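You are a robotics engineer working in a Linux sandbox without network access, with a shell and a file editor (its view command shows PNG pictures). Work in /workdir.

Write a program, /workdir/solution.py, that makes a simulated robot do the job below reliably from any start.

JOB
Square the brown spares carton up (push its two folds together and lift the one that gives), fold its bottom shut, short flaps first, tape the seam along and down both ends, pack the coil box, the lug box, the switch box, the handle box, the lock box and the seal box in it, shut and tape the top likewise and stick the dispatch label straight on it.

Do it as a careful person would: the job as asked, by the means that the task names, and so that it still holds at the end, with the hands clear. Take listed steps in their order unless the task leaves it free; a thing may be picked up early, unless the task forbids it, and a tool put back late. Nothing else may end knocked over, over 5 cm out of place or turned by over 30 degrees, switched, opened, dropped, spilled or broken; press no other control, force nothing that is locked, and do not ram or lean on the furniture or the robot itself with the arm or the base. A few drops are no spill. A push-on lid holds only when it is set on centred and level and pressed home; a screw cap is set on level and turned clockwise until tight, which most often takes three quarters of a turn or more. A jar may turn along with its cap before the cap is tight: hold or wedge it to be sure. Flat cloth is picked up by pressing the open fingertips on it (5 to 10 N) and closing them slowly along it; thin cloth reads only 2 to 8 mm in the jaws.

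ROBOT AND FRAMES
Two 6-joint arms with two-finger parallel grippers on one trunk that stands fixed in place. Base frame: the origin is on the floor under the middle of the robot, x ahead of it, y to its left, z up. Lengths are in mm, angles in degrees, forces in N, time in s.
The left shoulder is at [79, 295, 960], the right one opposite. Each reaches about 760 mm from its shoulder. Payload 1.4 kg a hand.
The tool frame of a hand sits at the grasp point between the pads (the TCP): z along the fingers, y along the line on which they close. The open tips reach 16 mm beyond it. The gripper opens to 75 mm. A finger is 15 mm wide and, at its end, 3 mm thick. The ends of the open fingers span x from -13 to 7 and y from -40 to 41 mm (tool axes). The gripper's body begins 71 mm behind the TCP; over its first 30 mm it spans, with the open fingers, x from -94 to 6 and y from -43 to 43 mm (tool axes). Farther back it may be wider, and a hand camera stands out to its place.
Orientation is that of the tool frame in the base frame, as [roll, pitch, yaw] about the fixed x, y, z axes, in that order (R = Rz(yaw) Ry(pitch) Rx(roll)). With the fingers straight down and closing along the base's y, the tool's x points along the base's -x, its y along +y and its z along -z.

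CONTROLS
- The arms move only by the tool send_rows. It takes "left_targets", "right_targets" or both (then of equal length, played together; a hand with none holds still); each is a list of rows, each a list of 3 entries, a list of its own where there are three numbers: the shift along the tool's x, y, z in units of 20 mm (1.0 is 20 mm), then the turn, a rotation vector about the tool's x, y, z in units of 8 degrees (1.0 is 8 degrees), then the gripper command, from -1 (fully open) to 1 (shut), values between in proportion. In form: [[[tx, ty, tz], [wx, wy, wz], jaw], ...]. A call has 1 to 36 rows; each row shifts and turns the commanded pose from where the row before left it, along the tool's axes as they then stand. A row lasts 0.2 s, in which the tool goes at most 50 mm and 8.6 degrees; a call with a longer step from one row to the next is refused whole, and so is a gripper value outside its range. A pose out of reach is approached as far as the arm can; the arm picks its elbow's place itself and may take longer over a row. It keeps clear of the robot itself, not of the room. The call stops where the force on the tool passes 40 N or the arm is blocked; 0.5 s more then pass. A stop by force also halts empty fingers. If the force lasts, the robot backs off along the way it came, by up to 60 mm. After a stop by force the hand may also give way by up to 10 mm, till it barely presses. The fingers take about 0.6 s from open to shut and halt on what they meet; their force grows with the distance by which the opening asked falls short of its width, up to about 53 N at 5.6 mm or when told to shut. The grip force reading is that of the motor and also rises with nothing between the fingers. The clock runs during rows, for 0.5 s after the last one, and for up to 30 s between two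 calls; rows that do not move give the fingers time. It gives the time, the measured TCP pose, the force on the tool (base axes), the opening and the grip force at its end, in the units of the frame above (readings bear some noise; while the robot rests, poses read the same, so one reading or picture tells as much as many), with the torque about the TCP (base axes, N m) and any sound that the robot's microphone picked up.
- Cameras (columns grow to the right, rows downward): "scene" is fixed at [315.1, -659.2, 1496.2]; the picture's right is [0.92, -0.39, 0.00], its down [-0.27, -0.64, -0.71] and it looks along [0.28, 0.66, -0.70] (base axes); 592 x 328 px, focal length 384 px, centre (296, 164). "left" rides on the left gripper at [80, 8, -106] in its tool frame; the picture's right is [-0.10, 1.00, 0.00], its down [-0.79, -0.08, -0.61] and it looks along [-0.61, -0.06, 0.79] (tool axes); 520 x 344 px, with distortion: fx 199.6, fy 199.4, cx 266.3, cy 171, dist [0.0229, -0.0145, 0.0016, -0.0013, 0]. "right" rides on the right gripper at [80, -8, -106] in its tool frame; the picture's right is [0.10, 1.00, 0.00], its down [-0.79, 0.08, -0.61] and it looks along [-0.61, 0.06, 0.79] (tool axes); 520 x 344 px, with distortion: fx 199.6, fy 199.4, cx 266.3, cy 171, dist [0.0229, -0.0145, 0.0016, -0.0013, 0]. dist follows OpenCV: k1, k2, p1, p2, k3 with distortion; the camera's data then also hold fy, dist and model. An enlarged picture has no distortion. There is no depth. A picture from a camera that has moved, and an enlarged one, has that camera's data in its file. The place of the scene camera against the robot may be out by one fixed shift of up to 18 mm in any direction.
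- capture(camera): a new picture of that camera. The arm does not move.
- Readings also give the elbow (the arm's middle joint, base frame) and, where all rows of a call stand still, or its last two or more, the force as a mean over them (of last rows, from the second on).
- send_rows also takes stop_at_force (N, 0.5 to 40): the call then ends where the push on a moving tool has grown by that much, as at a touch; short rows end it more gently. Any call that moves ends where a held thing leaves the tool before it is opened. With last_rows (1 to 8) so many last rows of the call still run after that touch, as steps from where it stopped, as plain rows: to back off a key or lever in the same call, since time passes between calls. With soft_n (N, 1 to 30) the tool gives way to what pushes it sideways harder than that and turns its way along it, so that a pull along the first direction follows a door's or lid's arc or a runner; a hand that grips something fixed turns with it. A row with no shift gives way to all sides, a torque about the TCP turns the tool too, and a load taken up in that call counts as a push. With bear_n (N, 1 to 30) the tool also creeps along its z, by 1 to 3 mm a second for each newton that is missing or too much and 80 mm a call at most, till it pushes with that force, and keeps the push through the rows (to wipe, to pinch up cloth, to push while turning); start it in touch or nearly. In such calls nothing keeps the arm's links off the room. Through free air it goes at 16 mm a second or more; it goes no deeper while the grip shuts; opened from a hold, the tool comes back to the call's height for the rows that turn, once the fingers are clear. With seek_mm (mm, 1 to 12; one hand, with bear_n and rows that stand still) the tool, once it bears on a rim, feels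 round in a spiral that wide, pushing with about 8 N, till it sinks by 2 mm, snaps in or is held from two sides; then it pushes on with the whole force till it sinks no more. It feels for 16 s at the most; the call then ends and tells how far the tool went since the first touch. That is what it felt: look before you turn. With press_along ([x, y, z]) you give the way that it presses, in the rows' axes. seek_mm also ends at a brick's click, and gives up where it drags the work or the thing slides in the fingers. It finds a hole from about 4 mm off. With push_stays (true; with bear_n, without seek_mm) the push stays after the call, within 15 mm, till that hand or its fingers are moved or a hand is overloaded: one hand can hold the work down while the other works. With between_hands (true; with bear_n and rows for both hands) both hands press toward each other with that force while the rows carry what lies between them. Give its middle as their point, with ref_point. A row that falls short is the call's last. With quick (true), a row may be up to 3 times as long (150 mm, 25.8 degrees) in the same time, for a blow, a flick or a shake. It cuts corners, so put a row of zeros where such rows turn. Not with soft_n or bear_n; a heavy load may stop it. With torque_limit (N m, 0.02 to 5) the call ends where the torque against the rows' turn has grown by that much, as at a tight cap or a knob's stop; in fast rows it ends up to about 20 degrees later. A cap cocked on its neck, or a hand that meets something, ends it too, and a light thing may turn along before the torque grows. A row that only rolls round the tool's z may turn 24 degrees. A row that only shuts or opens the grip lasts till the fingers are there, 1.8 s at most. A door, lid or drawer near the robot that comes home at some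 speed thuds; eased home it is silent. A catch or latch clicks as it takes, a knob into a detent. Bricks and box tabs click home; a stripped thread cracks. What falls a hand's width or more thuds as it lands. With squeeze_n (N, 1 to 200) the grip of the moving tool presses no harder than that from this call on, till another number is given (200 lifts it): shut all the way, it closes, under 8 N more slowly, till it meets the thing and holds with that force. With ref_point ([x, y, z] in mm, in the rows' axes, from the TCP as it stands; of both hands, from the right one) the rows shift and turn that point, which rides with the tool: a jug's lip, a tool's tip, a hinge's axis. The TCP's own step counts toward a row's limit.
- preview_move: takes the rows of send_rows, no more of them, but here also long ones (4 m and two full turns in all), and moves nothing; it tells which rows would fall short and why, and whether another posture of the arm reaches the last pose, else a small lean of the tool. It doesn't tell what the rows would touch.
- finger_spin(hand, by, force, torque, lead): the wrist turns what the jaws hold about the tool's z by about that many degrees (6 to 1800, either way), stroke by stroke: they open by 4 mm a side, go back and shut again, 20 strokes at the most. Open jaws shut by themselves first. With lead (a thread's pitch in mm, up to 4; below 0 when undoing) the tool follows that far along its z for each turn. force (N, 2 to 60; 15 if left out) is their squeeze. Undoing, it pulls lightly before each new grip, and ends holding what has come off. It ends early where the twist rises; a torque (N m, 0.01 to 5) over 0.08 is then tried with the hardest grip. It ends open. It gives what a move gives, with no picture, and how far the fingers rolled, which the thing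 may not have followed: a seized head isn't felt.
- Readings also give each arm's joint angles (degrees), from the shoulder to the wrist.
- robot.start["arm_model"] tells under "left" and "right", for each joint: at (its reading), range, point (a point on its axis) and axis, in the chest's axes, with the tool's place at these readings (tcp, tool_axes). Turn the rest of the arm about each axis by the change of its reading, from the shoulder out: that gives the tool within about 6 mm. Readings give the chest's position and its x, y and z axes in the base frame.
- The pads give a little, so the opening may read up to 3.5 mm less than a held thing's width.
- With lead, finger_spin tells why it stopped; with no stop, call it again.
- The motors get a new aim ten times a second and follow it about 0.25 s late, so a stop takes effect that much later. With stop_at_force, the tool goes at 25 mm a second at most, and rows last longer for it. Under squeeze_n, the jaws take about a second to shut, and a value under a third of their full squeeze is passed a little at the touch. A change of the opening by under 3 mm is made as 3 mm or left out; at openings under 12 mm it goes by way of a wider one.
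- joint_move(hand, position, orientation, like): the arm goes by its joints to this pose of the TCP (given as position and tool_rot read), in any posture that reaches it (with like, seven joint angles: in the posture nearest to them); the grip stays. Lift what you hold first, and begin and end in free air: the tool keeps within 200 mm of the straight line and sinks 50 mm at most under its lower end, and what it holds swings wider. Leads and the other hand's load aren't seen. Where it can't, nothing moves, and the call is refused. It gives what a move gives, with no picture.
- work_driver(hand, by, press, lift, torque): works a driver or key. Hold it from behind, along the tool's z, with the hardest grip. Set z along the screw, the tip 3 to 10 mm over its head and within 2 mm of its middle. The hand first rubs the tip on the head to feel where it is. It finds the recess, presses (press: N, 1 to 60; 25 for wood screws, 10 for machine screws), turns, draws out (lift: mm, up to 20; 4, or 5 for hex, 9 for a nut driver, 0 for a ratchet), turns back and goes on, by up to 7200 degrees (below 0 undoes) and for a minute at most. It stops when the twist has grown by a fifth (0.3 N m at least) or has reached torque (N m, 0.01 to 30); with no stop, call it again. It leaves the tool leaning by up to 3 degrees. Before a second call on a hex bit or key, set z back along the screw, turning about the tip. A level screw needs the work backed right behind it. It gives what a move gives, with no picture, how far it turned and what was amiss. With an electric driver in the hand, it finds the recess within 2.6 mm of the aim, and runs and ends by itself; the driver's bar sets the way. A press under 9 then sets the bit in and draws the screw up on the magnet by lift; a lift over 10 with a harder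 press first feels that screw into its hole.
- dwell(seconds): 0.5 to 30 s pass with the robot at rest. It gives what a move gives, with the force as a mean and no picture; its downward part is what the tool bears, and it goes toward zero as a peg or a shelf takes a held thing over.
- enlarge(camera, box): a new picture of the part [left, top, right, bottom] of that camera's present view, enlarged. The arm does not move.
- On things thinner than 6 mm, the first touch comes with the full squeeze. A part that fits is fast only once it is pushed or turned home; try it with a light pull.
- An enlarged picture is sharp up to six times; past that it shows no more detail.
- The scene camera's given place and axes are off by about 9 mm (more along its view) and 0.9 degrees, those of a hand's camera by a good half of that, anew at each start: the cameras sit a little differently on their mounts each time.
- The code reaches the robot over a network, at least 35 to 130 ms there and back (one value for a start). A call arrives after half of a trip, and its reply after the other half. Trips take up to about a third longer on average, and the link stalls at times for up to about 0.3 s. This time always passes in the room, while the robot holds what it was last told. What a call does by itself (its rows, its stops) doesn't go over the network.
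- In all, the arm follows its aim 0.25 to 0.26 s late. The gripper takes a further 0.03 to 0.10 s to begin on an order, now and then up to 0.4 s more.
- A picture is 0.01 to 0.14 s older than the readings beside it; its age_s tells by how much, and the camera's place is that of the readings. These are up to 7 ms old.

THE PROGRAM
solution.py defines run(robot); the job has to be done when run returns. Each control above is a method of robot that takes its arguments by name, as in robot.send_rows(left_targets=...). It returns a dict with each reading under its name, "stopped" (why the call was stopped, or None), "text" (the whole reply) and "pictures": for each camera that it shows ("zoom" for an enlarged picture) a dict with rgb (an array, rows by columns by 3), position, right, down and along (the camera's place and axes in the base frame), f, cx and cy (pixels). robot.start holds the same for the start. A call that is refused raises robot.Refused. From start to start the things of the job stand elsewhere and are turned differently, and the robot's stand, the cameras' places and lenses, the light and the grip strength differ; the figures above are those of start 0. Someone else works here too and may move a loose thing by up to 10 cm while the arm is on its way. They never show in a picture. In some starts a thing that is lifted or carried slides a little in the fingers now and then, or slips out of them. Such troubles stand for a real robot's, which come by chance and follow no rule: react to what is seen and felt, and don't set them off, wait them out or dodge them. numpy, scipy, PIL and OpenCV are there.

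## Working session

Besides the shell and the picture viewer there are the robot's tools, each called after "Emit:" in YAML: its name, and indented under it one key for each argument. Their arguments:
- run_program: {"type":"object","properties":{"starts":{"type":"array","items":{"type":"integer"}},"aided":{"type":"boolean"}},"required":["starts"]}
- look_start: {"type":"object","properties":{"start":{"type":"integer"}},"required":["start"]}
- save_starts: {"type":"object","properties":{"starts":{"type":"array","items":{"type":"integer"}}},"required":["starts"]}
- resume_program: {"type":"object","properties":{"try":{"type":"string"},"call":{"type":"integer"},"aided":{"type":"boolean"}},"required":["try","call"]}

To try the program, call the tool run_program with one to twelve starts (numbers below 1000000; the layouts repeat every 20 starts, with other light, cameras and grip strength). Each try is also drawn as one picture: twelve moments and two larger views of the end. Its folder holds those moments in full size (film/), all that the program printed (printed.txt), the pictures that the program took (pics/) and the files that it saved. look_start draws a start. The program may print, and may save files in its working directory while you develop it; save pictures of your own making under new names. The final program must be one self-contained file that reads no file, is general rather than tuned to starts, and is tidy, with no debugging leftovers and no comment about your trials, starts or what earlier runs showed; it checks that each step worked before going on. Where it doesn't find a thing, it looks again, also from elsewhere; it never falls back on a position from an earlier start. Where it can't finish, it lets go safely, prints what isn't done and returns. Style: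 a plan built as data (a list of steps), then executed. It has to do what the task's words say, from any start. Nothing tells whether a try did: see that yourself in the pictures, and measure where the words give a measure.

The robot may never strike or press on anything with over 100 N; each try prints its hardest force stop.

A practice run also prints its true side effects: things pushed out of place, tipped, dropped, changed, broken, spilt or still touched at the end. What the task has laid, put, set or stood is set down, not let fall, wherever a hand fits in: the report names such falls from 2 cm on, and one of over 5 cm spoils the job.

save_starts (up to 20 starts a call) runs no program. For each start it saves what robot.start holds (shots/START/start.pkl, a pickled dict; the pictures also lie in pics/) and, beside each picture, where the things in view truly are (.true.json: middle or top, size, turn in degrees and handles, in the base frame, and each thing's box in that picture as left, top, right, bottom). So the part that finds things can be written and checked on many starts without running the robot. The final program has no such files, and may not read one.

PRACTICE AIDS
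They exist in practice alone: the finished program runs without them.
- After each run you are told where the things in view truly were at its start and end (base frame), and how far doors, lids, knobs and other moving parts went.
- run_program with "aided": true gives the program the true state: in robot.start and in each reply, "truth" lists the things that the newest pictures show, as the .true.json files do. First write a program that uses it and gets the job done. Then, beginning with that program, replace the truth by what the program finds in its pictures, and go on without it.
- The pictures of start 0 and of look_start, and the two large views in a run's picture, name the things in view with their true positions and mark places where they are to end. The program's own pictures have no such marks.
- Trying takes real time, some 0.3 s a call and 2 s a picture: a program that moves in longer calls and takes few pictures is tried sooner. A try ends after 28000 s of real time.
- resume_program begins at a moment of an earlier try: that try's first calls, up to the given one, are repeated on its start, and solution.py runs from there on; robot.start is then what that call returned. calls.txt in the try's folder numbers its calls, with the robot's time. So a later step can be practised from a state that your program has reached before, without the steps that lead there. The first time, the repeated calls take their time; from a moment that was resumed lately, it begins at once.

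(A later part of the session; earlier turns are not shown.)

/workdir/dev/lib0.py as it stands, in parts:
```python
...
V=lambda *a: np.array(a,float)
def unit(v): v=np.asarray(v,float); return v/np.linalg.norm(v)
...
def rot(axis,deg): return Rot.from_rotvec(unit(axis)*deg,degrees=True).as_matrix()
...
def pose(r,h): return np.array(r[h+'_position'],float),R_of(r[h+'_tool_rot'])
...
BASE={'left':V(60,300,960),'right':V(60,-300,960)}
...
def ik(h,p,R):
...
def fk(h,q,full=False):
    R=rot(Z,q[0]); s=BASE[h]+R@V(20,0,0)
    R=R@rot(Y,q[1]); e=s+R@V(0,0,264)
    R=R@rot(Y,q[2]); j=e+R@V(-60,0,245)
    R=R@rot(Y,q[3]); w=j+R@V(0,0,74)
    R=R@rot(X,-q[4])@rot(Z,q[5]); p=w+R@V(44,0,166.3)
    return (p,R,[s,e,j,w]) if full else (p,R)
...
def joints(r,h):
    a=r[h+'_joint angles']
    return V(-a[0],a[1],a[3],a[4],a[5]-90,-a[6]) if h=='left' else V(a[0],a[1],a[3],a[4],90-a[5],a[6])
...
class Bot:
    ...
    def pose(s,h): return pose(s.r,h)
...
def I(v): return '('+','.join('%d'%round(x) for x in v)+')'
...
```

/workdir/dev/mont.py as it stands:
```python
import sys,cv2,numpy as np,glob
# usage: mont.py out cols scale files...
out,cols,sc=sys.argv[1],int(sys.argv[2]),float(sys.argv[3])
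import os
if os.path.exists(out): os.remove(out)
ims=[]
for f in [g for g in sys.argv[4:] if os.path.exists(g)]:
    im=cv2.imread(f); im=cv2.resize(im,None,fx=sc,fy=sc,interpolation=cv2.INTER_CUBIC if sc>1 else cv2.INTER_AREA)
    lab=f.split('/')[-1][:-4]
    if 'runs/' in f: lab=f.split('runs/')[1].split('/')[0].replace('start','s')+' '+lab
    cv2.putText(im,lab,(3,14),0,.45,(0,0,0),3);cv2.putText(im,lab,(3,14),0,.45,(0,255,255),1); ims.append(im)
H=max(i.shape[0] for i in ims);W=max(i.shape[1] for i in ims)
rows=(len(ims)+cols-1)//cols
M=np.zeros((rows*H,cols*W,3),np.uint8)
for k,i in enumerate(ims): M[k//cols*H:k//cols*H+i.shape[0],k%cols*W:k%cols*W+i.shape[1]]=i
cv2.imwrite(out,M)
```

Emit:
run_program:
  starts: [7,0,1]
  aided: true

```text
start 7: the program ran to its end; ended at 166 s after 142 calls; force stops 0; side effects: none; picture: runs/029_start7/film.png
truly, at the start (base frame, mm): brown spares carton middle [430.0, -90.0, 742.0], turned -90.0 degrees; coil box middle [488.0, 293.0, 759.0], turned -1.0 degrees; brown spares carton inside top [385.0, -90.0, 818.0], turned -90.0 degrees; lug box middle [342.0, 326.0, 757.0], turned 164.0 degrees; switch box middle [434.0, 60.0, 755.0], turned 12.0 degrees; handle box middle [275.0, 266.0, 754.0], turned -1.0 degrees; lock box middle [288.0, 160.0, 753.0], turned 34.0 degrees; seal box middle [414.0, 139.0, 752.0], turned 17.0 degrees; dispatch label middle [590.0, 130.0, 815.0], turned -90.0 degrees; brown spares carton front bottom flap middle [341.0, -90.0, 742.0], turned to 0.0 degrees (shut 90.0, open 0.0); brown spares carton left bottom flap middle [345.0, -55.0, 748.0], turned to 0.0 degrees (shut 90.0, open 0.0); brown spares carton back bottom flap middle [341.0, -240.0,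 751.0], turned to 0.0 degrees (shut 90.0, open 0.0); brown spares carton left wall middle [430.0, -55.0, 748.0], turned to 2.0 degrees (shut 90.0, open 0.0); brown spares carton back wall middle [430.0, -240.0, 751.0], turned to 178.0 degrees (shut 90.0, open 0.0); brown spares carton left top flap middle [515.0, -55.0, 748.0], turned to 0.0 degrees (shut 90.0, open 0.0); brown spares carton front top flap middle [519.0, -90.0, 742.0], turned to 0.0 degrees (shut 90.0, open 0.0)
truly, at the end (base frame, mm): coil box middle [488.0, 293.0, 759.0], turned -1.0 degrees; brown spares carton inside top [385.0, -90.0, 818.0], turned -90.0 degrees; lug box middle [342.0, 326.0, 757.0], turned 164.0 degrees; switch box middle [434.0, 60.0, 755.0], turned 12.0 degrees; handle box middle [275.0, 266.0, 754.0], turned -1.0 degrees; lock box middle [288.0, 160.0, 753.0], turned 34.0 degrees; seal box middle [414.0, 139.0, 752.0], turned 17.0 degrees; dispatch label middle [590.0, 130.0, 815.0], turned -90.0 degrees; brown spares carton back bottom flap middle [341.0, -240.0, 751.0], turned to 0.0 degrees (shut 90.0, open 0.0); brown spares carton right wall middle [430.0, -275.0, 744.0], turned to 2.0 degrees (shut 90.0, open 0.0); brown spares carton back wall middle [430.0, -240.0, 751.0], turned to 178.0 degrees (shut 90.0, open 0.0)
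truly, parts that move: brown spares carton front bottom flap turns from 90 (shut) to 0 (open) degrees: 0 at the start, 0 to 0 on the way, 0 at the end; brown spares carton left bottom flap turns from 90 (shut) to 0 (open) degrees: 0 at the start, 0 to 0 on the way, 0 at the end; brown spares carton back bottom flap turns from 90 (shut) to 0 (open) degrees: 0 at the start, 0 to 0 on the way, 0 at the end; brown spares carton left wall turns from 90 (shut) to 0 (open) degrees: 2 at the start, 2 to 2 on the way, 2 at the end; brown spares carton back wall turns from 90 (shut) to 0 (open) degrees: 178 at the start, 178 to 178 on the way, 178 at the end; brown spares carton left top flap turns from 90 (shut) to 0 (open) degrees: 0 at the start, 0 to 0 on the way, 0 at the end; brown spares carton front top flap turns from 90 (shut) to 0 (open) degrees: 0 at the start, 0 to 0 on the way, 0 at the end; brown spares carton right bottom flap turns from 90 (shut) to 0 (open) degrees: -0 at the start, -0 to -0 on the way, -0 at the end

start 0: the program crashed; ended at 4 s after 8 calls; force stops 0; side effects: none; picture: runs/029_start0/film.png
truly, at the start (base frame, mm): brown spares carton middle [493.0, -65.0, 742.0], turned -75.0 degrees; coil box middle [620.0, 199.0, 759.0], turned -93.0 degrees; brown spares carton inside top [450.0, -76.0, 818.0], turned -75.0 degrees; lug box middle [615.0, 103.0, 757.0], turned 108.0 degrees; switch box middle [524.0, 132.0, 755.0], turned -177.0 degrees; handle box middle [436.0, 208.0, 754.0], turned -80.0 degrees; lock box middle [573.0, 320.0, 753.0], turned -13.0 degrees; seal box middle [492.0, 302.0, 752.0], turned -3.0 degrees; dispatch label middle [725.0, 154.0, 815.0], turned -79.0 degrees; brown spares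 carton front bottom flap middle [407.0, -88.0, 742.0], turned to 0.0 degrees (shut 90.0, open 0.0); brown spares carton left bottom flap middle [402.0, -53.0, 748.0], turned to 0.0 degrees (shut 90.0, open 0.0); brown spares carton back bottom flap middle [445.0, -233.0, 751.0], turned to 0.0 degrees (shut 90.0, open 0.0); brown spares carton left wall middle [484.0, -31.0, 748.0], turned to 2.0 degrees (shut 90.0, open 0.0); brown spares carton back wall middle [531.0, -210.0, 751.0], turned to 178.0 degrees (shut 90.0, open 0.0); brown spares carton left top flap middle [567.0, -10.0, 748.0], turned to 0.0 degrees (shut 90.0, open 0.0); brown spares carton front top flap middle [579.0, -43.0, 742.0], turned to 0.0 degrees (shut 90.0, open 0.0)
truly, at the end (base frame, mm): brown spares carton middle [493.0, -65.0, 742.0], turned -75.0 degrees; coil box middle [620.0, 199.0, 759.0], turned -93.0 degrees; brown spares carton inside top [450.0, -76.0, 818.0], turned -75.0 degrees; lug box middle [615.0, 103.0, 757.0], turned 108.0 degrees; switch box middle [524.0, 132.0, 755.0], turned -177.0 degrees; handle box middle [436.0, 208.0, 754.0], turned -80.0 degrees; lock box middle [573.0, 320.0, 753.0], turned -13.0 degrees; seal box middle [492.0, 302.0, 752.0], turned -3.0 degrees; dispatch label middle [725.0, 154.0, 815.0], turned -79.0 degrees; brown spares carton back bottom flap middle [445.0, -233.0, 751.0], turned to 0.0 degrees (shut 90.0, open 0.0); brown spares carton right bottom flap middle [458.0, -266.0, 744.0], turned to -0.0 degrees (shut 90.0, open 0.0)
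truly, parts that move: brown spares carton front bottom flap turns from 90 (shut) to 0 (open) degrees: 0 at the start, 0 to 0 on the way, 0 at the end; brown spares carton left bottom flap turns from 90 (shut) to 0 (open) degrees: 0 at the start, 0 to 0 on the way, 0 at the end; brown spares carton back bottom flap turns from 90 (shut) to 0 (open) degrees: 0 at the start, 0 to 0 on the way, 0 at the end; brown spares carton left wall turns from 90 (shut) to 0 (open) degrees: 2 at the start, 2 to 2 on the way, 2 at the end; brown spares carton back wall turns from 90 (shut) to 0 (open) degrees: 178 at the start, 178 to 178 on the way, 178 at the end; brown spares carton left top flap turns from 90 (shut) to 0 (open) degrees: 0 at the start, 0 to 0 on the way, 0 at the end; brown spares carton front top flap turns from 90 (shut) to 0 (open) degrees: 0 at the start, 0 to 0 on the way, 0 at the end; brown spares carton right bottom flap turns from 90 (shut) to 0 (open) degrees: -0 at the start, -0 to -0 on the way, -0 at the end
Traceback (most recent call last):
  File "solution.py", line 168, in run
    t=T.get('back wall'); c=V(*t['centre'])+V(0,70,0)
                               ~^^^^^^^^^^
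TypeError: 'NoneType' object is not subscriptable

start 1: the program crashed; ended at 4 s after 8 calls; force stops 0; side effects: none; picture: runs/029_start1/film.png
truly, at the start (base frame, mm): brown spares carton middle [473.0, -253.0, 742.0], turned -69.0 degrees; coil box middle [376.0, 134.0, 759.0], turned -79.0 degrees; brown spares carton inside top [432.0, -269.0, 818.0], turned -69.0 degrees; lug box middle [480.0, -70.0, 757.0], turned 107.0 degrees; switch box middle [493.0, 8.0, 755.0], turned 84.0 degrees; handle box middle [289.0, 201.0, 754.0], turned 7.0 degrees; lock box middle [527.0, 136.0, 753.0], turned -146.0 degrees; seal box middle [388.0, -55.0, 752.0], turned -110.0 degrees; dispatch label middle [644.0, -12.0, 815.0], turned -64.0 degrees; brown spares carton left bottom flap middle [381.0, -251.0, 748.0], turned to 0.0 degrees (shut 90.0, open 0.0); brown spares carton front bottom flap middle [391.0, -286.0, 742.0], turned to 0.0 degrees (shut 90.0, open 0.0); brown spares carton left wall middle [460.0, -221.0, 748.0], turned to 2.0 degrees (shut 90.0, open 0.0); brown spares carton back bottom flap middle [445.0, -425.0, 751.0], turned to 0.0 degrees (shut 90.0, open 0.0); brown spares carton left top flap middle [540.0, -190.0, 748.0], turned to 0.0 degrees (shut 90.0, open 0.0); brown spares carton front top flap middle [556.0, -221.0, 742.0], turned to 0.0 degrees (shut 90.0, open 0.0); brown spares carton back wall middle [528.0, -393.0, 751.0], turned to 178.0 degrees (shut 90.0, open 0.0)
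truly, at the end (base frame, mm): brown spares carton middle [473.0, -253.0, 742.0], turned -69.0 degrees; coil box middle [376.0, 134.0, 759.0], turned -79.0 degrees; brown spares carton inside top [432.0, -269.0, 818.0], turned -69.0 degrees; lug box middle [480.0, -70.0, 757.0], turned 107.0 degrees; switch box middle [493.0, 8.0, 755.0], turned 84.0 degrees; handle box middle [289.0, 201.0, 754.0], turned 7.0 degrees; lock box middle [527.0, 136.0, 753.0], turned -146.0 degrees; seal box middle [388.0, -55.0, 752.0], turned -110.0 degrees; dispatch label middle [644.0, -12.0, 815.0], turned -64.0 degrees; brown spares carton left bottom flap middle [381.0, -251.0, 748.0], turned to 0.0 degrees (shut 90.0, open 0.0); brown spares carton front bottom flap middle [391.0, -286.0, 742.0], turned to 0.0 degrees (shut 90.0, open 0.0); brown spares carton back bottom flap middle [445.0, -425.0, 751.0], turned to 0.0 degrees (shut 90.0, open 0.0); brown spares carton left wall middle [460.0, -221.0, 748.0], turned to 2.0 degrees (shut 90.0, open 0.0)
truly, parts that move: brown spares carton left bottom flap turns from 90 (shut) to 0 (open) degrees: 0 at the start, 0 to 0 on the way, 0 at the end; brown spares carton front bottom flap turns from 90 (shut) to 0 (open) degrees: 0 at the start, 0 to 0 on the way, 0 at the end; brown spares carton left wall turns from 90 (shut) to 0 (open) degrees: 2 at the start, 2 to 2 on the way, 2 at the end; brown spares carton back bottom flap turns from 90 (shut) to 0 (open) degrees: 0 at the start, 0 to 0 on the way, 0 at the end; brown spares carton left top flap turns from 90 (shut) to 0 (open) degrees: 0 at the start, 0 to 0 on the way, 0 at the end; brown spares carton front top flap turns from 90 (shut) to 0 (open) degrees: 0 at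 the start, 0 to 0 on the way, 0 at the end; brown spares carton back wall turns from 90 (shut) to 0 (open) degrees: 178 at the start, 178 to 178 on the way, 178 at the end
Traceback (most recent call last):
  File "solution.py", line 168, in run
    t=T.get('back wall'); c=V(*t['centre'])+V(0,70,0)
                               ~^^^^^^^^^^
TypeError: 'NoneType' object is not subscriptable
```

```bash
cd /workdir; ls runs/029_start7/pics | grep png | wc -l; python3 dev/mont.py pics/m.png 5 0.72 $(ls runs/029_start7/pics/*.png | awk 'NR%2==1' | head -25)
```

```text
53
```

View /workdir/pics/m.png

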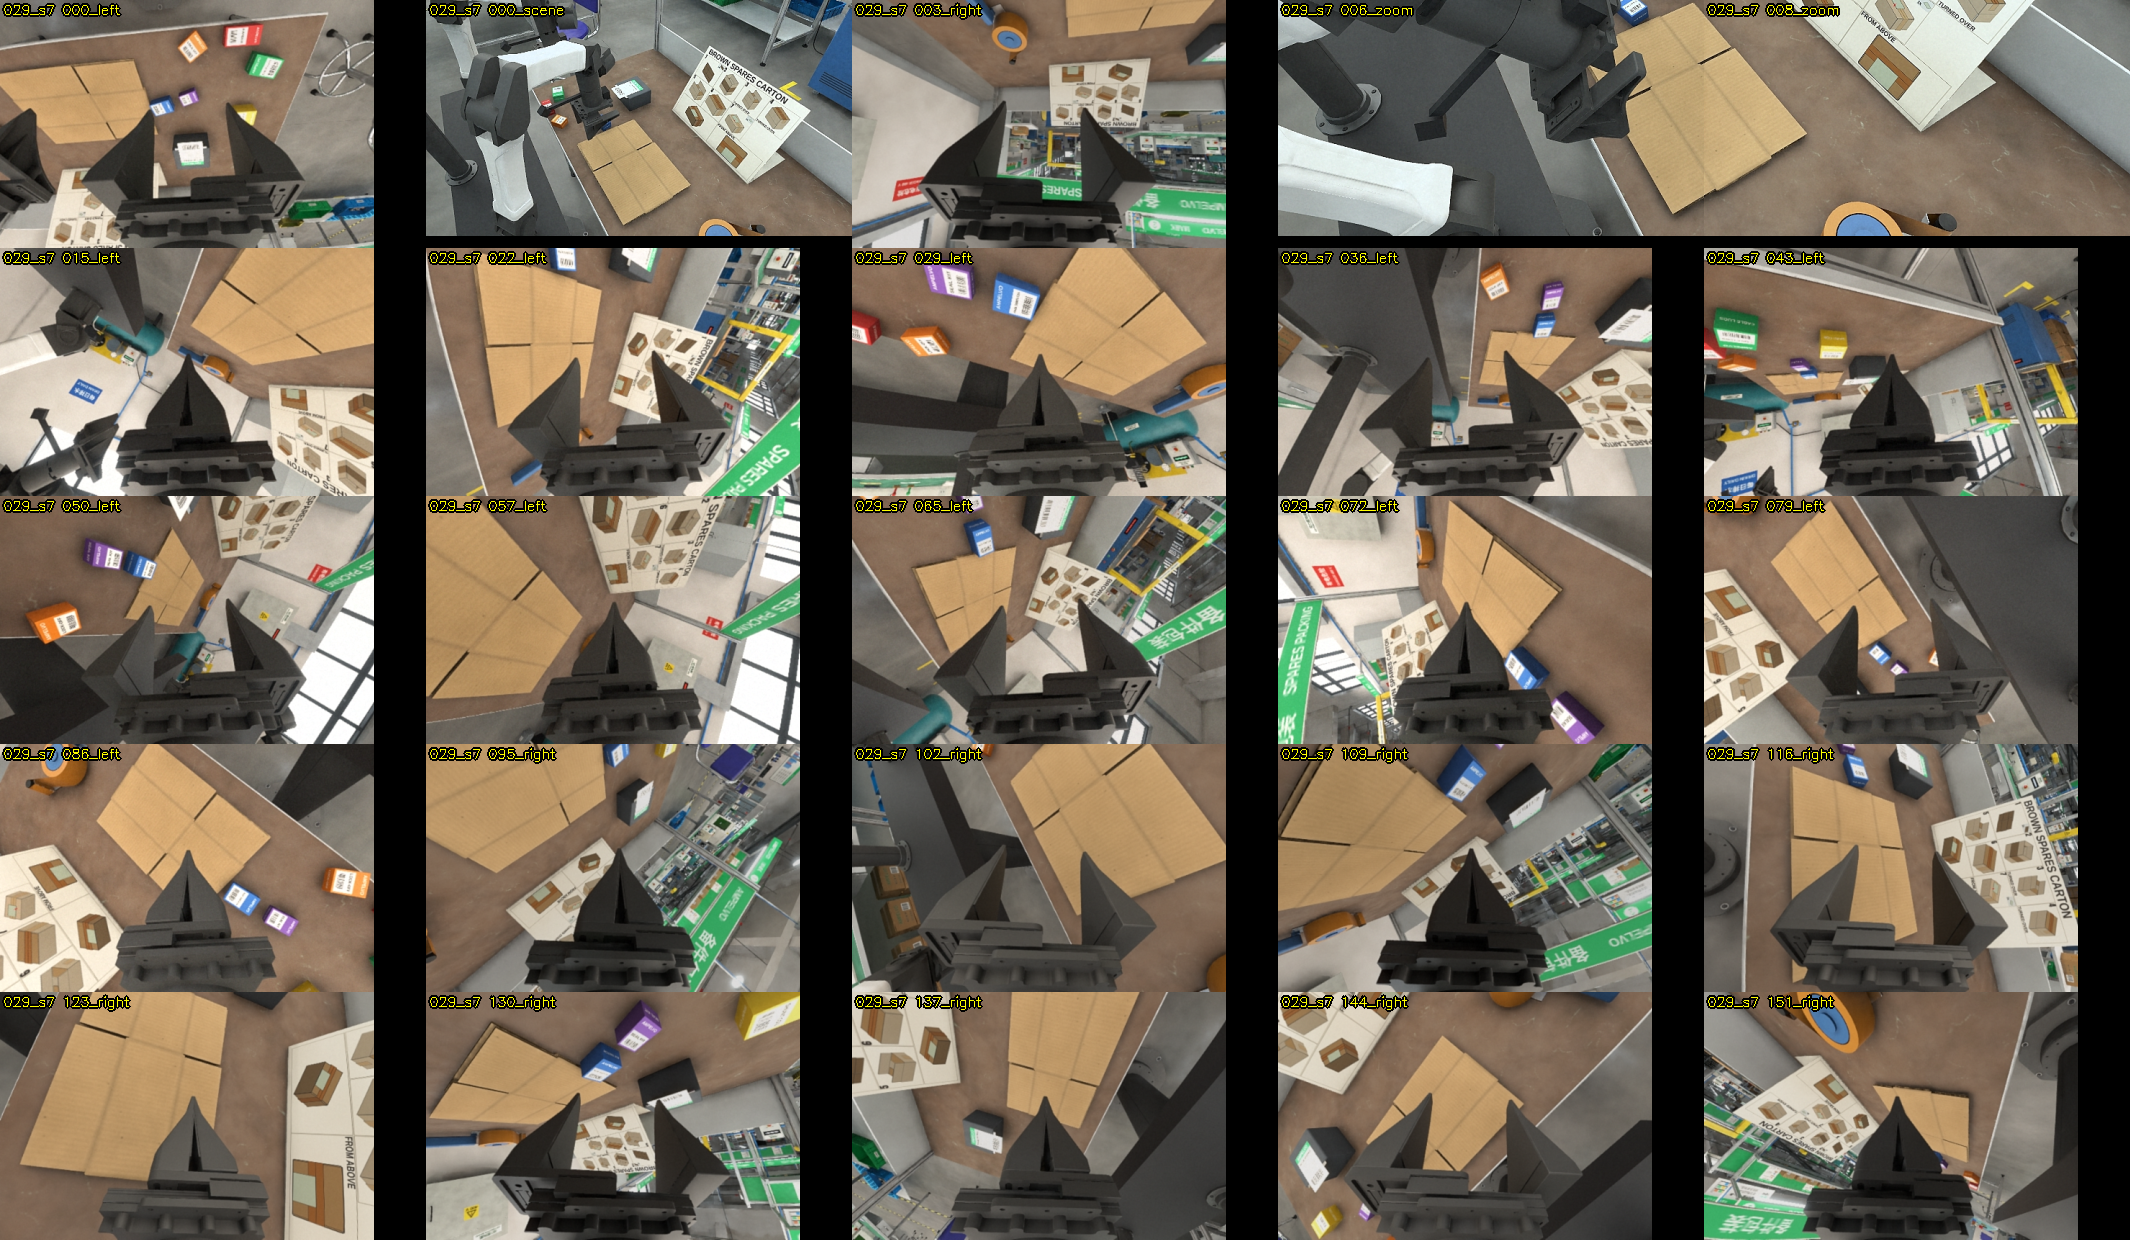

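```bash
cd /workdir; cat runs/029_start7/calls.txt | sed -n 1,22p | cut -c1-120; ls runs/029_start7/pics | head -30 | tr '\n' ' '; cat > dev/ba0.py <<'P'
import sys,glob,os; sys.path.insert(0,'/workdir/dev')
from lib0 import *
def load(run):
    L=pickle.load(open(run+'/log.pkl','rb')); out=[]
    for f in sorted(glob.glob(run+'/pics/*.png')):
        if '000_' in f: continue
        m=json.load(open(f[:-4]+'.json')); m['rgb']=cv2.imread(f)[:,:,::-1].copy(); m['name']=os.path.basename(f)[:-4]; h=m['name'][4:]; m['h']=h if h in BASE else 'scene'
        if h in BASE:
            off=V(80,8 if h=='left' else -8,-106)
            e=min(L,key=lambda e:np.linalg.norm(pose(e[2],h)[0]+pose(e[2],h)[1]@off-m['position'])-1e-4*e[0]); m['r']=e[2]; m['q']=joints(e[2],h); m['cmd']=e[1][h]
            i=[k for k,x in enumerate(L) if x is e][0]; m['qprev']=joints(L[max(0,i-2)][2],h)
        out.append(m)
    return out
def rays(m,uv):
    K=np.array([[m['f'],0,m['cx']],[0,m.get('fy',m['f']),m['cy']],[0,0,1]])
    n=cv2.undistortPoints(np.asarray(uv,float).reshape(-1,1,2),K,np.array(m.get('dist',[0]*5),float)).reshape(-1,2)
    return n
def axes(m):
    U,_,Vt=np.linalg.svd(np.array([m['right'],m['down'],m['along']]).T); return U@Vt
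def feats(m):
    g=cv2.cvtColor(m['rgb'],cv2.COLOR_RGB2GRAY); mask=np.full(g.shape,255,np.uint8)
    if m['h']!='scene': cv2.fillPoly(mask,[np.array([[185,135],[345,135],[440,240],[420,344],[110,344],[85,240]])],0)
    kp,d=cv2.SIFT_create(1200,contrastThreshold=.015,sigma=1.3,enable_precise_upscale=True).detectAndCompute(g,mask)
    d=np.sqrt(d/d.sum(1,keepdims=True))
    m['uv']=np.array([k.pt for k in kp])+.5; m['n']=rays(m,m['uv']); m['d']=d
if __name__=='__main__':
    P=load(sys.argv[1])
    for m in P: feats(m)
    print([len(m['uv']) for m in P])
    M={}
    for i,a in enumerate(P):
        for j,b in enumerate(P[:i]):
            if a['h']==b['h']=='scene': continue
            S=a['d']@b['d'].T; k=S.argmax(1); s=np.partition(S,-2,axis=1)[:,-2:]
            ok=(S.argmax(0)[k]==np.arange(len(k)))&((1-s[:,1])<.64*(1-s[:,0]))
            ia=np.nonzero(ok)[0]; ib=k[ok]
            ra=np.c_[a['n'][ia],np.ones(len(ia))]@axes(a).T; rb=np.c_[b['n'][ib],np.ones(len(ia))]@axes(b).T
            ra/=np.linalg.norm(ra,axis=1)[:,None]; rb/=np.linalg.norm(rb,axis=1)[:,None]; t=unit(V(*a['position'])-b['position'])
            e=np.abs(np.cross(ra,rb)@t)/np.sqrt((np.cross(ra,t)**2).sum(1)+(np.cross(rb,t)**2).sum(1))
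            g=e<.1
            if g.sum()>=6: M[i,j]=(ia[g],ib[g])
    print(len(M),sum(len(v[0]) for v in M.values()),[sum(len(v[0]) for k,v in M.items() if i in k) for i in range(len(P))])
    pickle.dump((P,M),open('/tmp/ba.pkl','wb'))
    for m in P[8:12]:
        p,R=fk(m['h'],m['q']); p1,R1=pose(m['r'],m['h']); print(p-p1,np.degrees(Rot.from_matrix(R.T@R1).as_rotvec()),R1.T@(m['position']-p1), (R1.T@axes(m)).round(3).tolist())
P
time python3 dev/ba0.py runs/029_start7
```

```text
1 3.0 s send_rows
2 3.0 s capture
3 3.0 s capture
4 3.8 s send_rows
5 3.9 s enlarge
6 3.9 s enlarge
7 4.0 s enlarge
8 4.0 s enlarge
9 9.3 s send_rows
10 10.3 s send_rows
11 10.3 s capture
12 12.7 s send_rows
13 14.1 s send_rows
14 14.1 s capture
15 16.1 s send_rows
16 17.4 s send_rows
17 17.5 s capture
18 19.2 s send_rows
19 20.2 s send_rows
20 20.2 s capture
21 23.0 s send_rows
22 24.0 s send_rows
000_left.json 000_left.png 000_right.json 000_right.png 000_scene.json 000_scene.png 002_scene.json 002_scene.png 003_right.json 003_right.png 005_zoom.json 005_zoom.png 006_zoom.json 006_zoom.png 007_zoom.json 007_zoom.png 008_zoom.json 008_zoom.png 012_left.json 012_left.png 015_left.json 015_left.png 019_left.json 019_left.png 022_left.json 022_left.png 026_left.json 026_left.png 029_left.json 029_left.png [805, 527, 532, 487, 718, 394, 597, 661, 669, 917, 692, 593, 723, 645, 663, 712, 789, 793, 663, 913, 616, 860, 767, 619, 643, 687, 681, 704, 344, 598, 488, 480, 758, 672, 854, 955, 439, 455, 338, 590, 690, 780, 714, 513, 763, 660, 801, 769, 691, 454]
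746 15039 [543, 847, 91, 87, 470, 323, 468, 612, 660, 654, 788, 179, 880, 915, 104, 121, 392, 951, 478, 1145, 833, 717, 180, 319, 1069, 1112, 761, 1005, 282, 167, 680, 87, 1380, 195, 1507, 1120, 416, 677, 323, 201, 368, 751, 1386, 880, 150, 330, 870, 751, 555, 298]
[-0.1 -0.2  0.6] [-0.   0.1 -0.1] [  79.7    7.3 -107.5] [[-0.097, -0.787, -0.609], [0.995, -0.076, -0.061], [0.002, -0.612, 0.791]]
[0.  0.  0.3] [ 0. -0. -0.] [  79.7    8.1 -107.1] [[-0.096, -0.789, -0.607], [0.995, -0.075, -0.06], [0.001, -0.609, 0.793]]
[-0.2 -0.2 -0.1] [-0.  -0.1  0. ] [  79.5    7.3 -107.6] [[-0.097, -0.787, -0.61], [0.995, -0.076, -0.059], [0.0, -0.612, 0.791]]
[ 0.2 -0.2  0.6] [ 0.1  0.1 -0.1] [  80.8    7.6 -105.4] [[-0.097, -0.782, -0.615], [0.995, -0.075, -0.062], [0.003, -0.618, 0.786]]
real	0m4.897s
user	0m7.405s
sys	0m0.686s
```

```bash
cd /workdir; cat > dev/ba1.py <<'P'
import sys; sys.path.insert(0,'/workdir/dev')
from ba0 import *
np.set_printoptions(precision=2)
P,M=pickle.load(open('/tmp/ba.pkl','rb'))
N=len(P)
def U(n): r=np.c_[n,np.ones(len(n))]; return r/np.linalg.norm(r,axis=1)[:,None]
IA=np.concatenate([[i]*len(v[0]) for (i,j),v in M.items()]); IB=np.concatenate([[j]*len(v[0]) for (i,j),v in M.items()])
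RA=np.concatenate([U(P[i]['n'][v[0]]) for (i,j),v in M.items()]); RB=np.concatenate([U(P[j]['n'][v[1]]) for (i,j),v in M.items()])
MOUNT={}
for h in BASE:
    ms=[m for m in P if m['h']==h]
    MOUNT[h]=(np.mean([fk(h,m['q'])[1].T@(m['position']-fk(h,m['q'])[0]) for m in ms],0),Rot.from_matrix([fk(h,m['q'])[1].T@axes(m) for m in ms]).mean().as_matrix())
    for m in ms:
        R=axes(m)@MOUNT[h][1].T; m['q']=ik(h,m['position']-R@MOUNT[h][0],R)
    print(MOUNT[h][0],MOUNT[h][1].round(4).tolist())
def grav(h,q):
    def E(q):
        p,R,(s,e,j,w)=fk(h,q,True); return 9.81e-3*(1.47*(s+e)[2]/2+.98*(e+j)[2]/2+.47*(j[2]*.2+w[2]*.8)+.4*(w+40*R[:,2])[2]+.6*(w+85*R[:,2])[2])
    return V(*[(E(q+d*.1)-E(q-d*.1))/math.radians(.2) for d in np.eye(6)])
for m in P:
    if 'q' in m: m['g']=grav(m['h'],m['q'])
rv=lambda w:Rot.from_rotvec(w,degrees=True).as_matrix()
# params: scene 6 | per arm: offs 6, mount 6, flex 6 | per picture 6
def cam(i,x):
    m=P[i]; h=m['h']
    if h=='scene': return m['position']+x[:3],rv(x[3:6])@axes(m)
    a=x[6:24] if h=='left' else x[24:42]
    p,R=fk(h,m['q']+a[:6]+a[12:18]*m['g']+x[42+6*i:48+6*i])
    return p+R@(MOUNT[h][0]+a[6:9]),R@rv(a[9:12])@MOUNT[h][1]
def idx(i): return list(range(6)) if P[i]['h']=='scene' else list(range(6,24) if P[i]['h']=='left' else range(24,42))+list(range(42+6*i,48+6*i))
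def solve(x,sp,scales):
    sig=np.r_[[9]*3,[.7]*3,([2.5]*6+[3]*3+[.35]*3+[.001,.2,.2,.6,.6,.001])*2,[sp]*6*N]
    for sc in scales:
        C=[cam(i,x) for i in range(N)]; D=np.zeros((6*N,len(x)))
        for i in range(N):
            for k in idx(i):
                y=x.copy(); y[k]+=1e-3; p,R=cam(i,y); A=R@C[i][1].T; D[6*i:6*i+6,k]=np.r_[p-C[i][0],A[2,1],A[0,2],A[1,0]]/1e-3
        Cp=np.array([c[0] for c in C]); CR=np.array([c[1] for c in C])
        ra=np.einsum('nij,nj->ni',CR[IA],RA); rb=np.einsum('nij,nj->ni',CR[IB],RB); t=Cp[IA]-Cp[IB]; L=np.linalg.norm(t,axis=1)[:,None]; t=t/L
        c=np.cross(ra,rb); nn=np.sqrt((np.cross(ra,t)**2).sum(1)+(np.cross(rb,t)**2).sum(1))[:,None]/200; e=(c*t).sum(1)/nn[:,0]
        gt=(c-t*(c*t).sum(1)[:,None])/L/nn; J=np.zeros((len(e),6*N)); r=np.arange(len(e))[:,None]
        J[r,6*IA[:,None]+np.arange(6)]=np.c_[gt,np.cross(ra,np.cross(rb,t))/nn]; J[r,6*IB[:,None]+np.arange(6)]=np.c_[-gt,np.cross(rb,np.cross(t,ra))/nn]
        w=1/(1+(e/sc)**2)**2/sc**2; H=D.T@(J.T@(J*w[:,None]))@D+np.diag(sig**-2); g=D.T@(J.T@(w*e))+x/sig**2
        x=x-np.linalg.solve(H,g)
    print('sp',sp,'median',np.median(abs(e)).round(3),'inl',(abs(e)<1).mean().round(3)); S=np.sqrt(np.diag(np.linalg.inv(H)))
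    print(' scene',x[:6]);print(' L',x[6:24]);print(' R',x[24:42]);print(' s',S[24:42])
    return x
x=solve(np.zeros(42+6*N),.001,[20,10,5,3,2,1.5,1,1,1,1])
x=solve(x,.3,[2,1,1,.7,.7,.7,.7])
for i,m in enumerate(P):
    if 'q' in m:
        a=x[6:24] if m['h']=='left' else x[24:42]; p,R=fk(m['h'],m['q']+a[:6]+a[12:18]*m['g']+x[42+6*i:48+6*i]); p0,R0=fk(m['h'],m['q'])
        print(m['name'],I(m['q']),''.join('+' if d>0 else '-' for d in m['q']-m['qprev']),m['g'][1:5],x[42+6*i:48+6*i],I(p-p0),np.degrees(Rot.from_matrix(R@R0.T).magnitude()).round(1))
pickle.dump([cam(i,x) for i in range(N)],open('/tmp/cams.pkl','wb'))
P
time python3 dev/ba1.py
```

```text
[  79.62    7.44 -107.2 ] [[-0.0972, -0.7869, -0.6094], [0.9953, -0.0761, -0.0605], [0.0013, -0.6124, 0.7905]]
[  79.73   -7.88 -105.99] [[0.0978, -0.787, -0.6091], [0.9952, 0.0772, 0.0599], [-0.0001, -0.612, 0.7908]]
sp 0.001 median 0.406 inl 0.681
 scene [-2.34 -6.05  1.39  0.21  1.54 -0.74]
 L [-0.56 -0.07  0.7  -1.85  1.29 -0.89 -1.3   2.77  0.66 -0.25  0.29 -0.1   0.   -0.06 -0.02 -0.41 -1.34  0.  ]
 R [-0.19  0.33  0.77 -1.95  0.39  0.27 -3.4  -1.31  1.14 -0.3  -0.11  0.05 -0.   -0.04 -0.02 -0.31 -0.32 -0.  ]
 s [0.05 0.1  0.08 0.06 0.01 0.34 0.23 0.73 0.31 0.02 0.03 0.34 0.   0.   0.01 0.03 0.07 0.  ]
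sp 0.3 median 0.252 inl 0.698
 scene [-0.44 -5.43  3.27  0.15  1.42 -0.46]
 L [-0.48  0.39  0.08 -1.66  1.3  -0.94 -0.49  2.68 -1.5  -0.23  0.23 -0.1  -0.   -0.03 -0.04 -0.31 -0.95 -0.  ]
 R [-0.07  0.4   0.24 -1.82  0.36  0.17 -3.16 -1.05  0.36 -0.28 -0.13  0.04  0.   -0.04 -0.07 -0.17  0.16  0.  ]
 s [0.12 0.25 0.53 0.18 0.09 0.35 0.44 0.77 0.75 0.06 0.07 0.34 0.   0.02 0.1  0.16 0.24 0.  ]
003_right (-16,-35,105,70,0,0) ++-+-+ [-0.36 -5.08 -1.06  0.  ] [-0.02  0.04 -0.02  0.04  0.09  0.11] (6,-1,-1) 0.8
012_left (11,17,78,81,-28,9) -+-+-+ [-7.25 -4.89 -0.1  -0.31] [ 0.06 -0.02 -0.01  0.01  0.18 -0.03] (5,3,-7) 1.8
015_left (-39,23,97,35,-43,9) -++--+ [-8.49 -5.3  -0.64 -0.41] [ 0.1  -0.06  0.08 -0.12  0.   -0.07] (3,-2,-7) 1.6
019_left (-63,33,83,39,18,-15) -+-++- [-9.91 -5.47 -0.71  0.19] [ 0.16  0.01 -0.06  0.04 -0.04  0.01] (1,-4,-5) 1.3
022_left (-62,47,41,82,41,8) ++-+++ [-10.91  -4.92  -0.27   0.42] [-0.06 -0.06  0.05  0.08 -0.03 -0.02] (0,-6,-5) 1.4
026_left (-55,40,64,63,31,99) +-+--+ [-10.48  -5.21  -0.36   0.33] [-0.09  0.03  0.03  0.01 -0.12  0.1 ] (0,-5,-5) 1.2
029_left (-34,45,63,74,-16,109) ++-+-+ [-10.59  -4.78   0.05  -0.18] [-0.2   0.08  0.08  0.09 -0.05  0.07] (2,-3,-8) 1.5
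033_left (-45,7,98,67,14,69) --+-+- [-6.08 -5.08 -0.23  0.16] [-0.04  0.06  0.05 -0.08 -0.07 -0.14] (3,-4,-3) 1.5
036_left (-15,-12,112,78,-25,66) +-++-- [-3.13 -4.89 -0.05 -0.28] [-0.13  0.09 -0.1   0.02 -0.09  0.13] (6,0,-4) 1.6
040_left (44,21,106,79,-30,86) ++-+-+ [-6.75 -3.79  0.67 -0.29] [-0.02 -0.08 -0.11 -0.15  0.21  0.  ] (1,6,-7) 2.2
043_left (34,51,54,71,-41,92) -+---+ [-11.41  -4.96  -0.11  -0.43] [ 0.09  0.02 -0.01 -0.04  0.11 -0.01] (2,3,-10) 1.8
047_left (11,23,109,27,-59,109) --+--+ [-7.97 -4.73 -0.47 -0.53] [ 0.1  -0.03  0.07  0.02  0.03  0.06] (2,2,-8) 1.7
050_left (-5,-12,145,2,-43,103) --+-+- [-3.52 -5.29 -1.04 -0.32] [ 0.05  0.02 -0.01 -0.04  0.09 -0.02] (3,2,-3) 1.4
054_left (-31,22,138,-38,-19,103) -+--+- [-7.2  -4.06 -1.37 -0.12] [ 0.08 -0.01  0.01  0.03 -0.04 -0.09] (0,1,-3) 1.3
057_left (-45,30,98,-7,10,70) -+-++- [-9.92 -5.83 -1.41  0.06] [ 0.01 -0.01  0.05 -0.03  0.1  -0.12] (-1,-1,-5) 1.3
061_left (-68,35,115,1,51,101) -+++++ [-8.78 -4.05 -0.68  0.45] [ 0.11  0.01 -0.01  0.06 -0.01 -0.08] (-2,0,-2) 1.5
065_left (-47,-23,136,18,23,38) +-++-- [-2.79 -6.   -1.21  0.16] [ 0.01 -0.03 -0.07 -0.03 -0.18  0.12] (1,-2,0) 1.2
068_left (43,-20,145,30,-52,74) ++++-+ [-2.32 -5.15 -0.61 -0.47] [-0.08 -0.03 -0.06 -0.01  0.12  0.06] (1,4,-4) 1.6
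072_left (-24,23,140,-31,-47,-70) -+--+- [-6.76 -3.5  -1.06 -0.33] [ 0.16 -0.01 -0.01  0.06  0.05  0.05] (3,-1,-4) 1.5
076_left (-18,3,126,35,-55,-103) +--+-- [-5.21 -4.75 -0.38 -0.52] [-0.17  0.03 -0.02  0.03 -0.1   0.07] (2,-2,-7) 1.5
079_left (-45,11,91,65,-22,-107) -+-++- [-6.81 -5.19 -0.34 -0.24] [ 0.16 -0.02  0.02 -0.   -0.1  -0.02] (5,-3,-6) 1.5
083_left (-35,48,86,2,-48,-106) ++---+ [-11.31  -5.2   -1.01  -0.35] [-0.18  0.01 -0.01 -0.01  0.03 -0.08] (0,-5,-9) 1.3
086_left (-25,56,45,81,-41,-68) ++-+++ [-11.65  -4.79   0.06  -0.43] [-0.15  0.02  0.04  0.04 -0.08  0.  ] (1,-3,-12) 1.7
092_right (-1,-2,102,80,-13,13) ++-+-+ [-4.59 -4.82  0.02 -0.15] [-0.06 -0.05 -0.07 -0.04  0.22  0.15] (6,1,-5) 1.1
095_right (-3,-10,118,41,40,25) --+-++ [-4.22 -5.59 -0.75  0.37] [ 0.   -0.11  0.04  0.09 -0.08 -0.04] (3,0,-3) 0.5
099_right (-46,-6,132,49,46,83) -+++++ [-3.76 -4.64 -0.14  0.47] [0.05 0.1  0.02 0.12 0.14 0.06] (2,-1,-3) 0.7
102_right (-16,19,109,72,39,111) ++-+-+ [-6.55 -3.92  0.51  0.39] [-0.07 -0.11 -0.06 -0.03 -0.11 -0.04] (4,-1,-5) 0.9
106_right (29,-4,102,66,-3,111) +----- [-4.69 -5.28 -0.45 -0.03] [-0.12 -0.07  0.12 -0.04 -0.13  0.  ] (5,2,-4) 0.7
109_right (55,16,120,9,-34,86) +++--- [-7.29 -5.01 -0.89 -0.3 ] [-0.12  0.11  0.07 -0.09 -0.17 -0.25] (1,0,-6) 0.3
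113_right (9,-1,141,-4,13,112) --+-++ [-4.89 -5.06 -1.14  0.11] [-0.02 -0.04  0.12 -0.06  0.01 -0.1 ] (0,0,-3) 0.5
116_right (-16,6,144,2,58,86) -++++- [-4.89 -4.   -0.63  0.49] [ 0.07  0.08 -0.08  0.05 -0.03  0.07] (0,0,-2) 0.5
120_right (-58,42,114,77,39,28) -+-+-- [-7.26 -1.76  1.2   0.25] [ 0.4  -0.07  0.08  0.15  0.16 -0.27] (2,1,-7) 0.9
123_right (-14,55,71,69,47,59) ++--++ [-10.84  -4.09   0.38   0.47] [ 0.02 -0.04 -0.11 -0.07 -0.11 -0.06] (2,0,-8) 0.7
127_right (19,51,48,82,-2,55) +--+-- [-11.21  -4.81   0.02  -0.02] [-0.15 -0.04 -0.03 -0.06 -0.14  0.05] (5,1,-9) 0.7
130_right (61,53,55,66,-38,100) +++--+ [-11.59  -4.98  -0.15  -0.4 ] [ 0.04 -0.01  0.02  0.09 -0.08 -0.03] (1,3,-10) 0.4
134_right (35,56,67,76,-54,9) -+++-- [-10.96  -4.1    0.46  -0.5 ] [ 0.08 -0.08 -0.03 -0.16  0.11  0.31] (1,2,-11) 1.2
137_right (31,14,82,75,-11,-66) --+-+- [-7.01 -5.06 -0.26 -0.12] [ 0.09  0.   -0.03 -0.01  0.02  0.04] (5,4,-7) 0.7
141_right (53,20,103,49,-57,-81) +++--- [-7.58 -4.77 -0.18 -0.55] [-0.11  0.21  0.03 -0.16 -0.1  -0.  ] (2,1,-8) 0.6
144_right (29,-19,145,31,-34,-100) --+-+- [-2.37 -5.1  -0.61 -0.33] [ 0.15 -0.05 -0.   -0.03  0.13 -0.02] (2,2,-3) 0.9
147_right (13,1,146,-4,16,-109) -++-+- [-4.68 -4.47 -0.98  0.14] [ 0.08  0.02 -0.09  0.13 -0.09  0.04] (1,1,-2) 0.5
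151_right (-43,-2,132,33,32,-105) ---+++ [-4.51 -4.85 -0.48  0.33] [ 0.04  0.09 -0.   -0.03  0.12  0.09] (3,-1,-4) 0.7
154_right (-15,-27,119,72,14,-108) +--+-- [-1.49 -5.21 -0.45  0.15] [-0.07 -0.03 -0.06  0.1   0.03  0.03] (5,-1,-2) 0.8
157_right (-7,19,102,32,38,-79) ++--++ [-8.04 -5.33 -0.69  0.36] [-0.24 -0.06  0.06 -0.03 -0.02  0.02] (2,-2,-6) 0.6
161_right (-29,29,67,83,23,-98) -+-+-- [-8.79 -4.84 -0.04  0.26] [-0.04 -0.07  0.    0.06  0.08 -0.07] (5,-2,-7) 0.7
164_right (69,47,52,76,-42,-103) ++---- [-11.02  -4.95  -0.11  -0.44] [ 0.01  0.17  0.02 -0.06 -0.04 -0.07] (2,4,-11) 0.4
real	0m2.574s
user	0m4.643s
sys	0m0.183s
```

```bash
cd /workdir; cat > /tmp/a.py <<'P'
import sys; sys.path.insert(0,'/workdir/dev')
from ba0 import *
np.set_printoptions(precision=2)
def grav(h,q):
    def E(q):
        p,R,(s,e,j,w)=fk(h,q,True); return 9.81e-3*(1.47*(s+e)[2]/2+.98*(e+j)[2]/2+.47*(j[2]*.2+w[2]*.8)+.4*(w+40*R[:,2])[2]+.6*(w+85*R[:,2])[2])
    return V(*[(E(q+d*.1)-E(q-d*.1))/math.radians(.2) for d in np.eye(6)])
L=pickle.load(open('runs/029_start7/log.pkl','rb'))
for h in BASE:
    D=[]
    for a,b,c in zip(L,L[1:],L[2:]):
        qa,qb,qc=[ik(h,*e[1][h]) for e in(a,b,c)]
        if abs(qb-qa).max()>1 and abs(qc-qb).max()<.01:
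            e1=qb-ik(h,*pose(b[2],h)); e2=qb-ik(h,*pose(c[2],h)); D.append((qb-qa,grav(h,qb),e1,e2))
            if h=='left' and len(D)<14: print(I(qb-qa),e1,e2,I(c[2][h+'_ft_force']))
    D=np.array(D)
    for j in range(6):
        A=np.c_[np.sign(D[:,0,j]),D[:,1,j]]; k=np.linalg.lstsq(A,D[:,3,j],rcond=1e-3)[0]; print(h,j,k,(A@k-D[:,3,j]).std().round(2))
P
python3 /tmp/a.py
```

```text
(-44,12,-17,22,-28,9) [-0.23  0.33 -0.19  0.33 -0.41  0.24] [-0.2   0.23 -0.11  0.27 -0.42  0.27] (0,0,0)
(-49,7,17,-46,-15,1) [-0.05  1.12 -1.18  0.45 -0.21  0.37] [ 0.18  1.22 -1.96  1.44 -0.24  0.54] (0,0,0)
(-25,9,-13,3,62,-25) [-0.11  1.02 -1.1   0.44  0.32 -0.18] [-0.08  0.67 -0.71  0.3   0.07 -0.05] (0,1,0)
(1,14,-42,44,23,24) [ 0.24  0.6  -0.99  0.83  0.55  0.24] [ 0.1   0.61 -1.03  0.71  0.53  0.32] (0,2,-1)
(7,-7,24,-20,-11,91) [ 0.27 -0.61  0.3  -0.4  -0.56  0.72] [ 0.13 -0.16 -0.12 -0.27 -0.13  0.08] (0,0,0)
(21,5,-1,11,-47,9) [ 0.22  0.6  -0.24  0.34 -0.46  0.25] [ 0.1   0.19  0.09  0.06 -0.15  0.07] (0,0,0)
(-12,-38,36,-8,30,-40) [-0.03 -0.69  0.69 -0.13  0.2  -0.05] [-0.09 -0.53  0.56 -0.33  0.12  0.1 ] (-1,0,0)
(30,-19,14,12,-39,-4) [ 0.06 -0.31  0.47 -0.07 -0.54 -0.43] [ 0.02 -0.02  0.17 -0.   -0.32 -0.3 ] (0,0,-1)
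(59,34,-8,1,-4,21) [-0.39  0.41 -1.32  0.83 -0.34 -0.21] [-0.45  0.24 -1.17  0.77 -0.32 -0.42] (1,0,0)
(-11,31,-52,-8,-11,6) [-0.47  0.75 -0.84 -0.5  -0.37 -0.1 ] [-0.39  0.94 -1.34  0.5  -0.18 -0.19] (0,0,0)
(-22,-29,56,-43,-18,17) [-0.15 -0.38  0.77 -1.05 -0.36  0.18] [-0.01  0.14 -0.19  0.4  -0.28  0.62] (0,0,-1)
(-16,-35,35,-25,16,-6) [-0.18  0.56 -0.64 -0.09  0.39  0.16] [ 0.1   0.77 -0.86  0.11  0.19  0.44] (1,1,0)
(-25,34,-7,-40,23,0) [ 0.53  0.4  -0.17 -0.33 -0.65  0.74] [ 0.69  0.17 -0.21 -0.08 -0.58  0.57] (0,0,0)
left 0 [ 0.03 -0.  ] 0.27
left 1 [ 0.18 -0.02] 0.37
left 2 [0.09 0.07] 0.63
left 3 [ 0.02 -0.13] 0.47
left 4 [0.15 0.27] 0.23
left 5 [0.12 0.  ] 0.34
right 0 [ 0.16 -0.  ] 0.33
right 1 [ 0.27 -0.02] 0.31
right 2 [0.44 0.05] 0.45
right 3 [-0.01  0.44] 0.38
right 4 [0.21 0.18] 0.22
right 5 [0.11 0.  ] 0.37
```

```bash
cd /workdir; cat > /tmp/a.py <<'P'
import sys; sys.path.insert(0,'/workdir/dev')
from ba0 import *
def frames(h,q):
    R1=rot(Z,q[0]); s=BASE[h]+R1@V(20,0,0); R2=R1@rot(Y,q[1]); e=s+R2@V(0,0,264); R3=R2@rot(Y,q[2]); j=e+R3@V(-60,0,245); R4=R3@rot(Y,q[3]); w=j+R4@V(0,0,74); R6=R4@rot(X,-q[4])@rot(Z,q[5])
    return [(s,R2),(e,R3),(j,R4),(w+R6@V(44,0,166.3),R6)]
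S=[[(0,0,z,36) for z in(50,100,150,200)]+[(0,0,264,52)],
   [(-55,0,20,45)]+[(-60,0,z,33) for z in(80,130,180)]+[(-60,0,245,45)],
   [(0,0,74,36),(-45,0,74,38),(-45,0,30,30)],
   [(-3,0,8,9),(-12,0,-12,16),(-22,0,-40,28),(-20,0,-86,30),(-68,0,-86,30),(-44,0,-125,33),(20,0,-115,8),(45,0,-112,8),(82,0,-112,18)]]
ims=[]
for s in (0,1,4,9,14,15):
    r=pickle.load(open(f'shots/{s}/start.pkl','rb')); m=r['pictures']['scene']; k=3
    im=cv2.resize((255*(m['rgb'][:,:,::-1]/255.)**.6).astype(np.uint8),None,fx=k,fy=k,interpolation=cv2.INTER_CUBIC); pts=[]
    for h in ['left' if s in(1,14) else 'right']:
        for (o,R),ss in zip(frames(h,joints(r,h)),S):
            for *c,rad in ss:
                d=axes(m).T@(o+R@c-m['position']); uv=k*(d[:2]/d[2]*m['f']+(m['cx'],m['cy'])); pts.append(uv)
                cv2.circle(im,tuple(int(x) for x in uv),int(k*rad*m['f']/d[2]),(0,0,255),1)
    c=np.mean(pts[4:],0); x=int(np.clip(c[0]-380,0,im.shape[1]-760)); y=int(np.clip(c[1]-260,0,im.shape[0]-520)); ims.append(im[y:y+520,x:x+760])
cv2.imwrite('pics/m.png',np.vstack([np.hstack(ims[i:i+2]) for i in(0,2,4)]))
P
python3 /tmp/a.py
```

```text
(no output)
```

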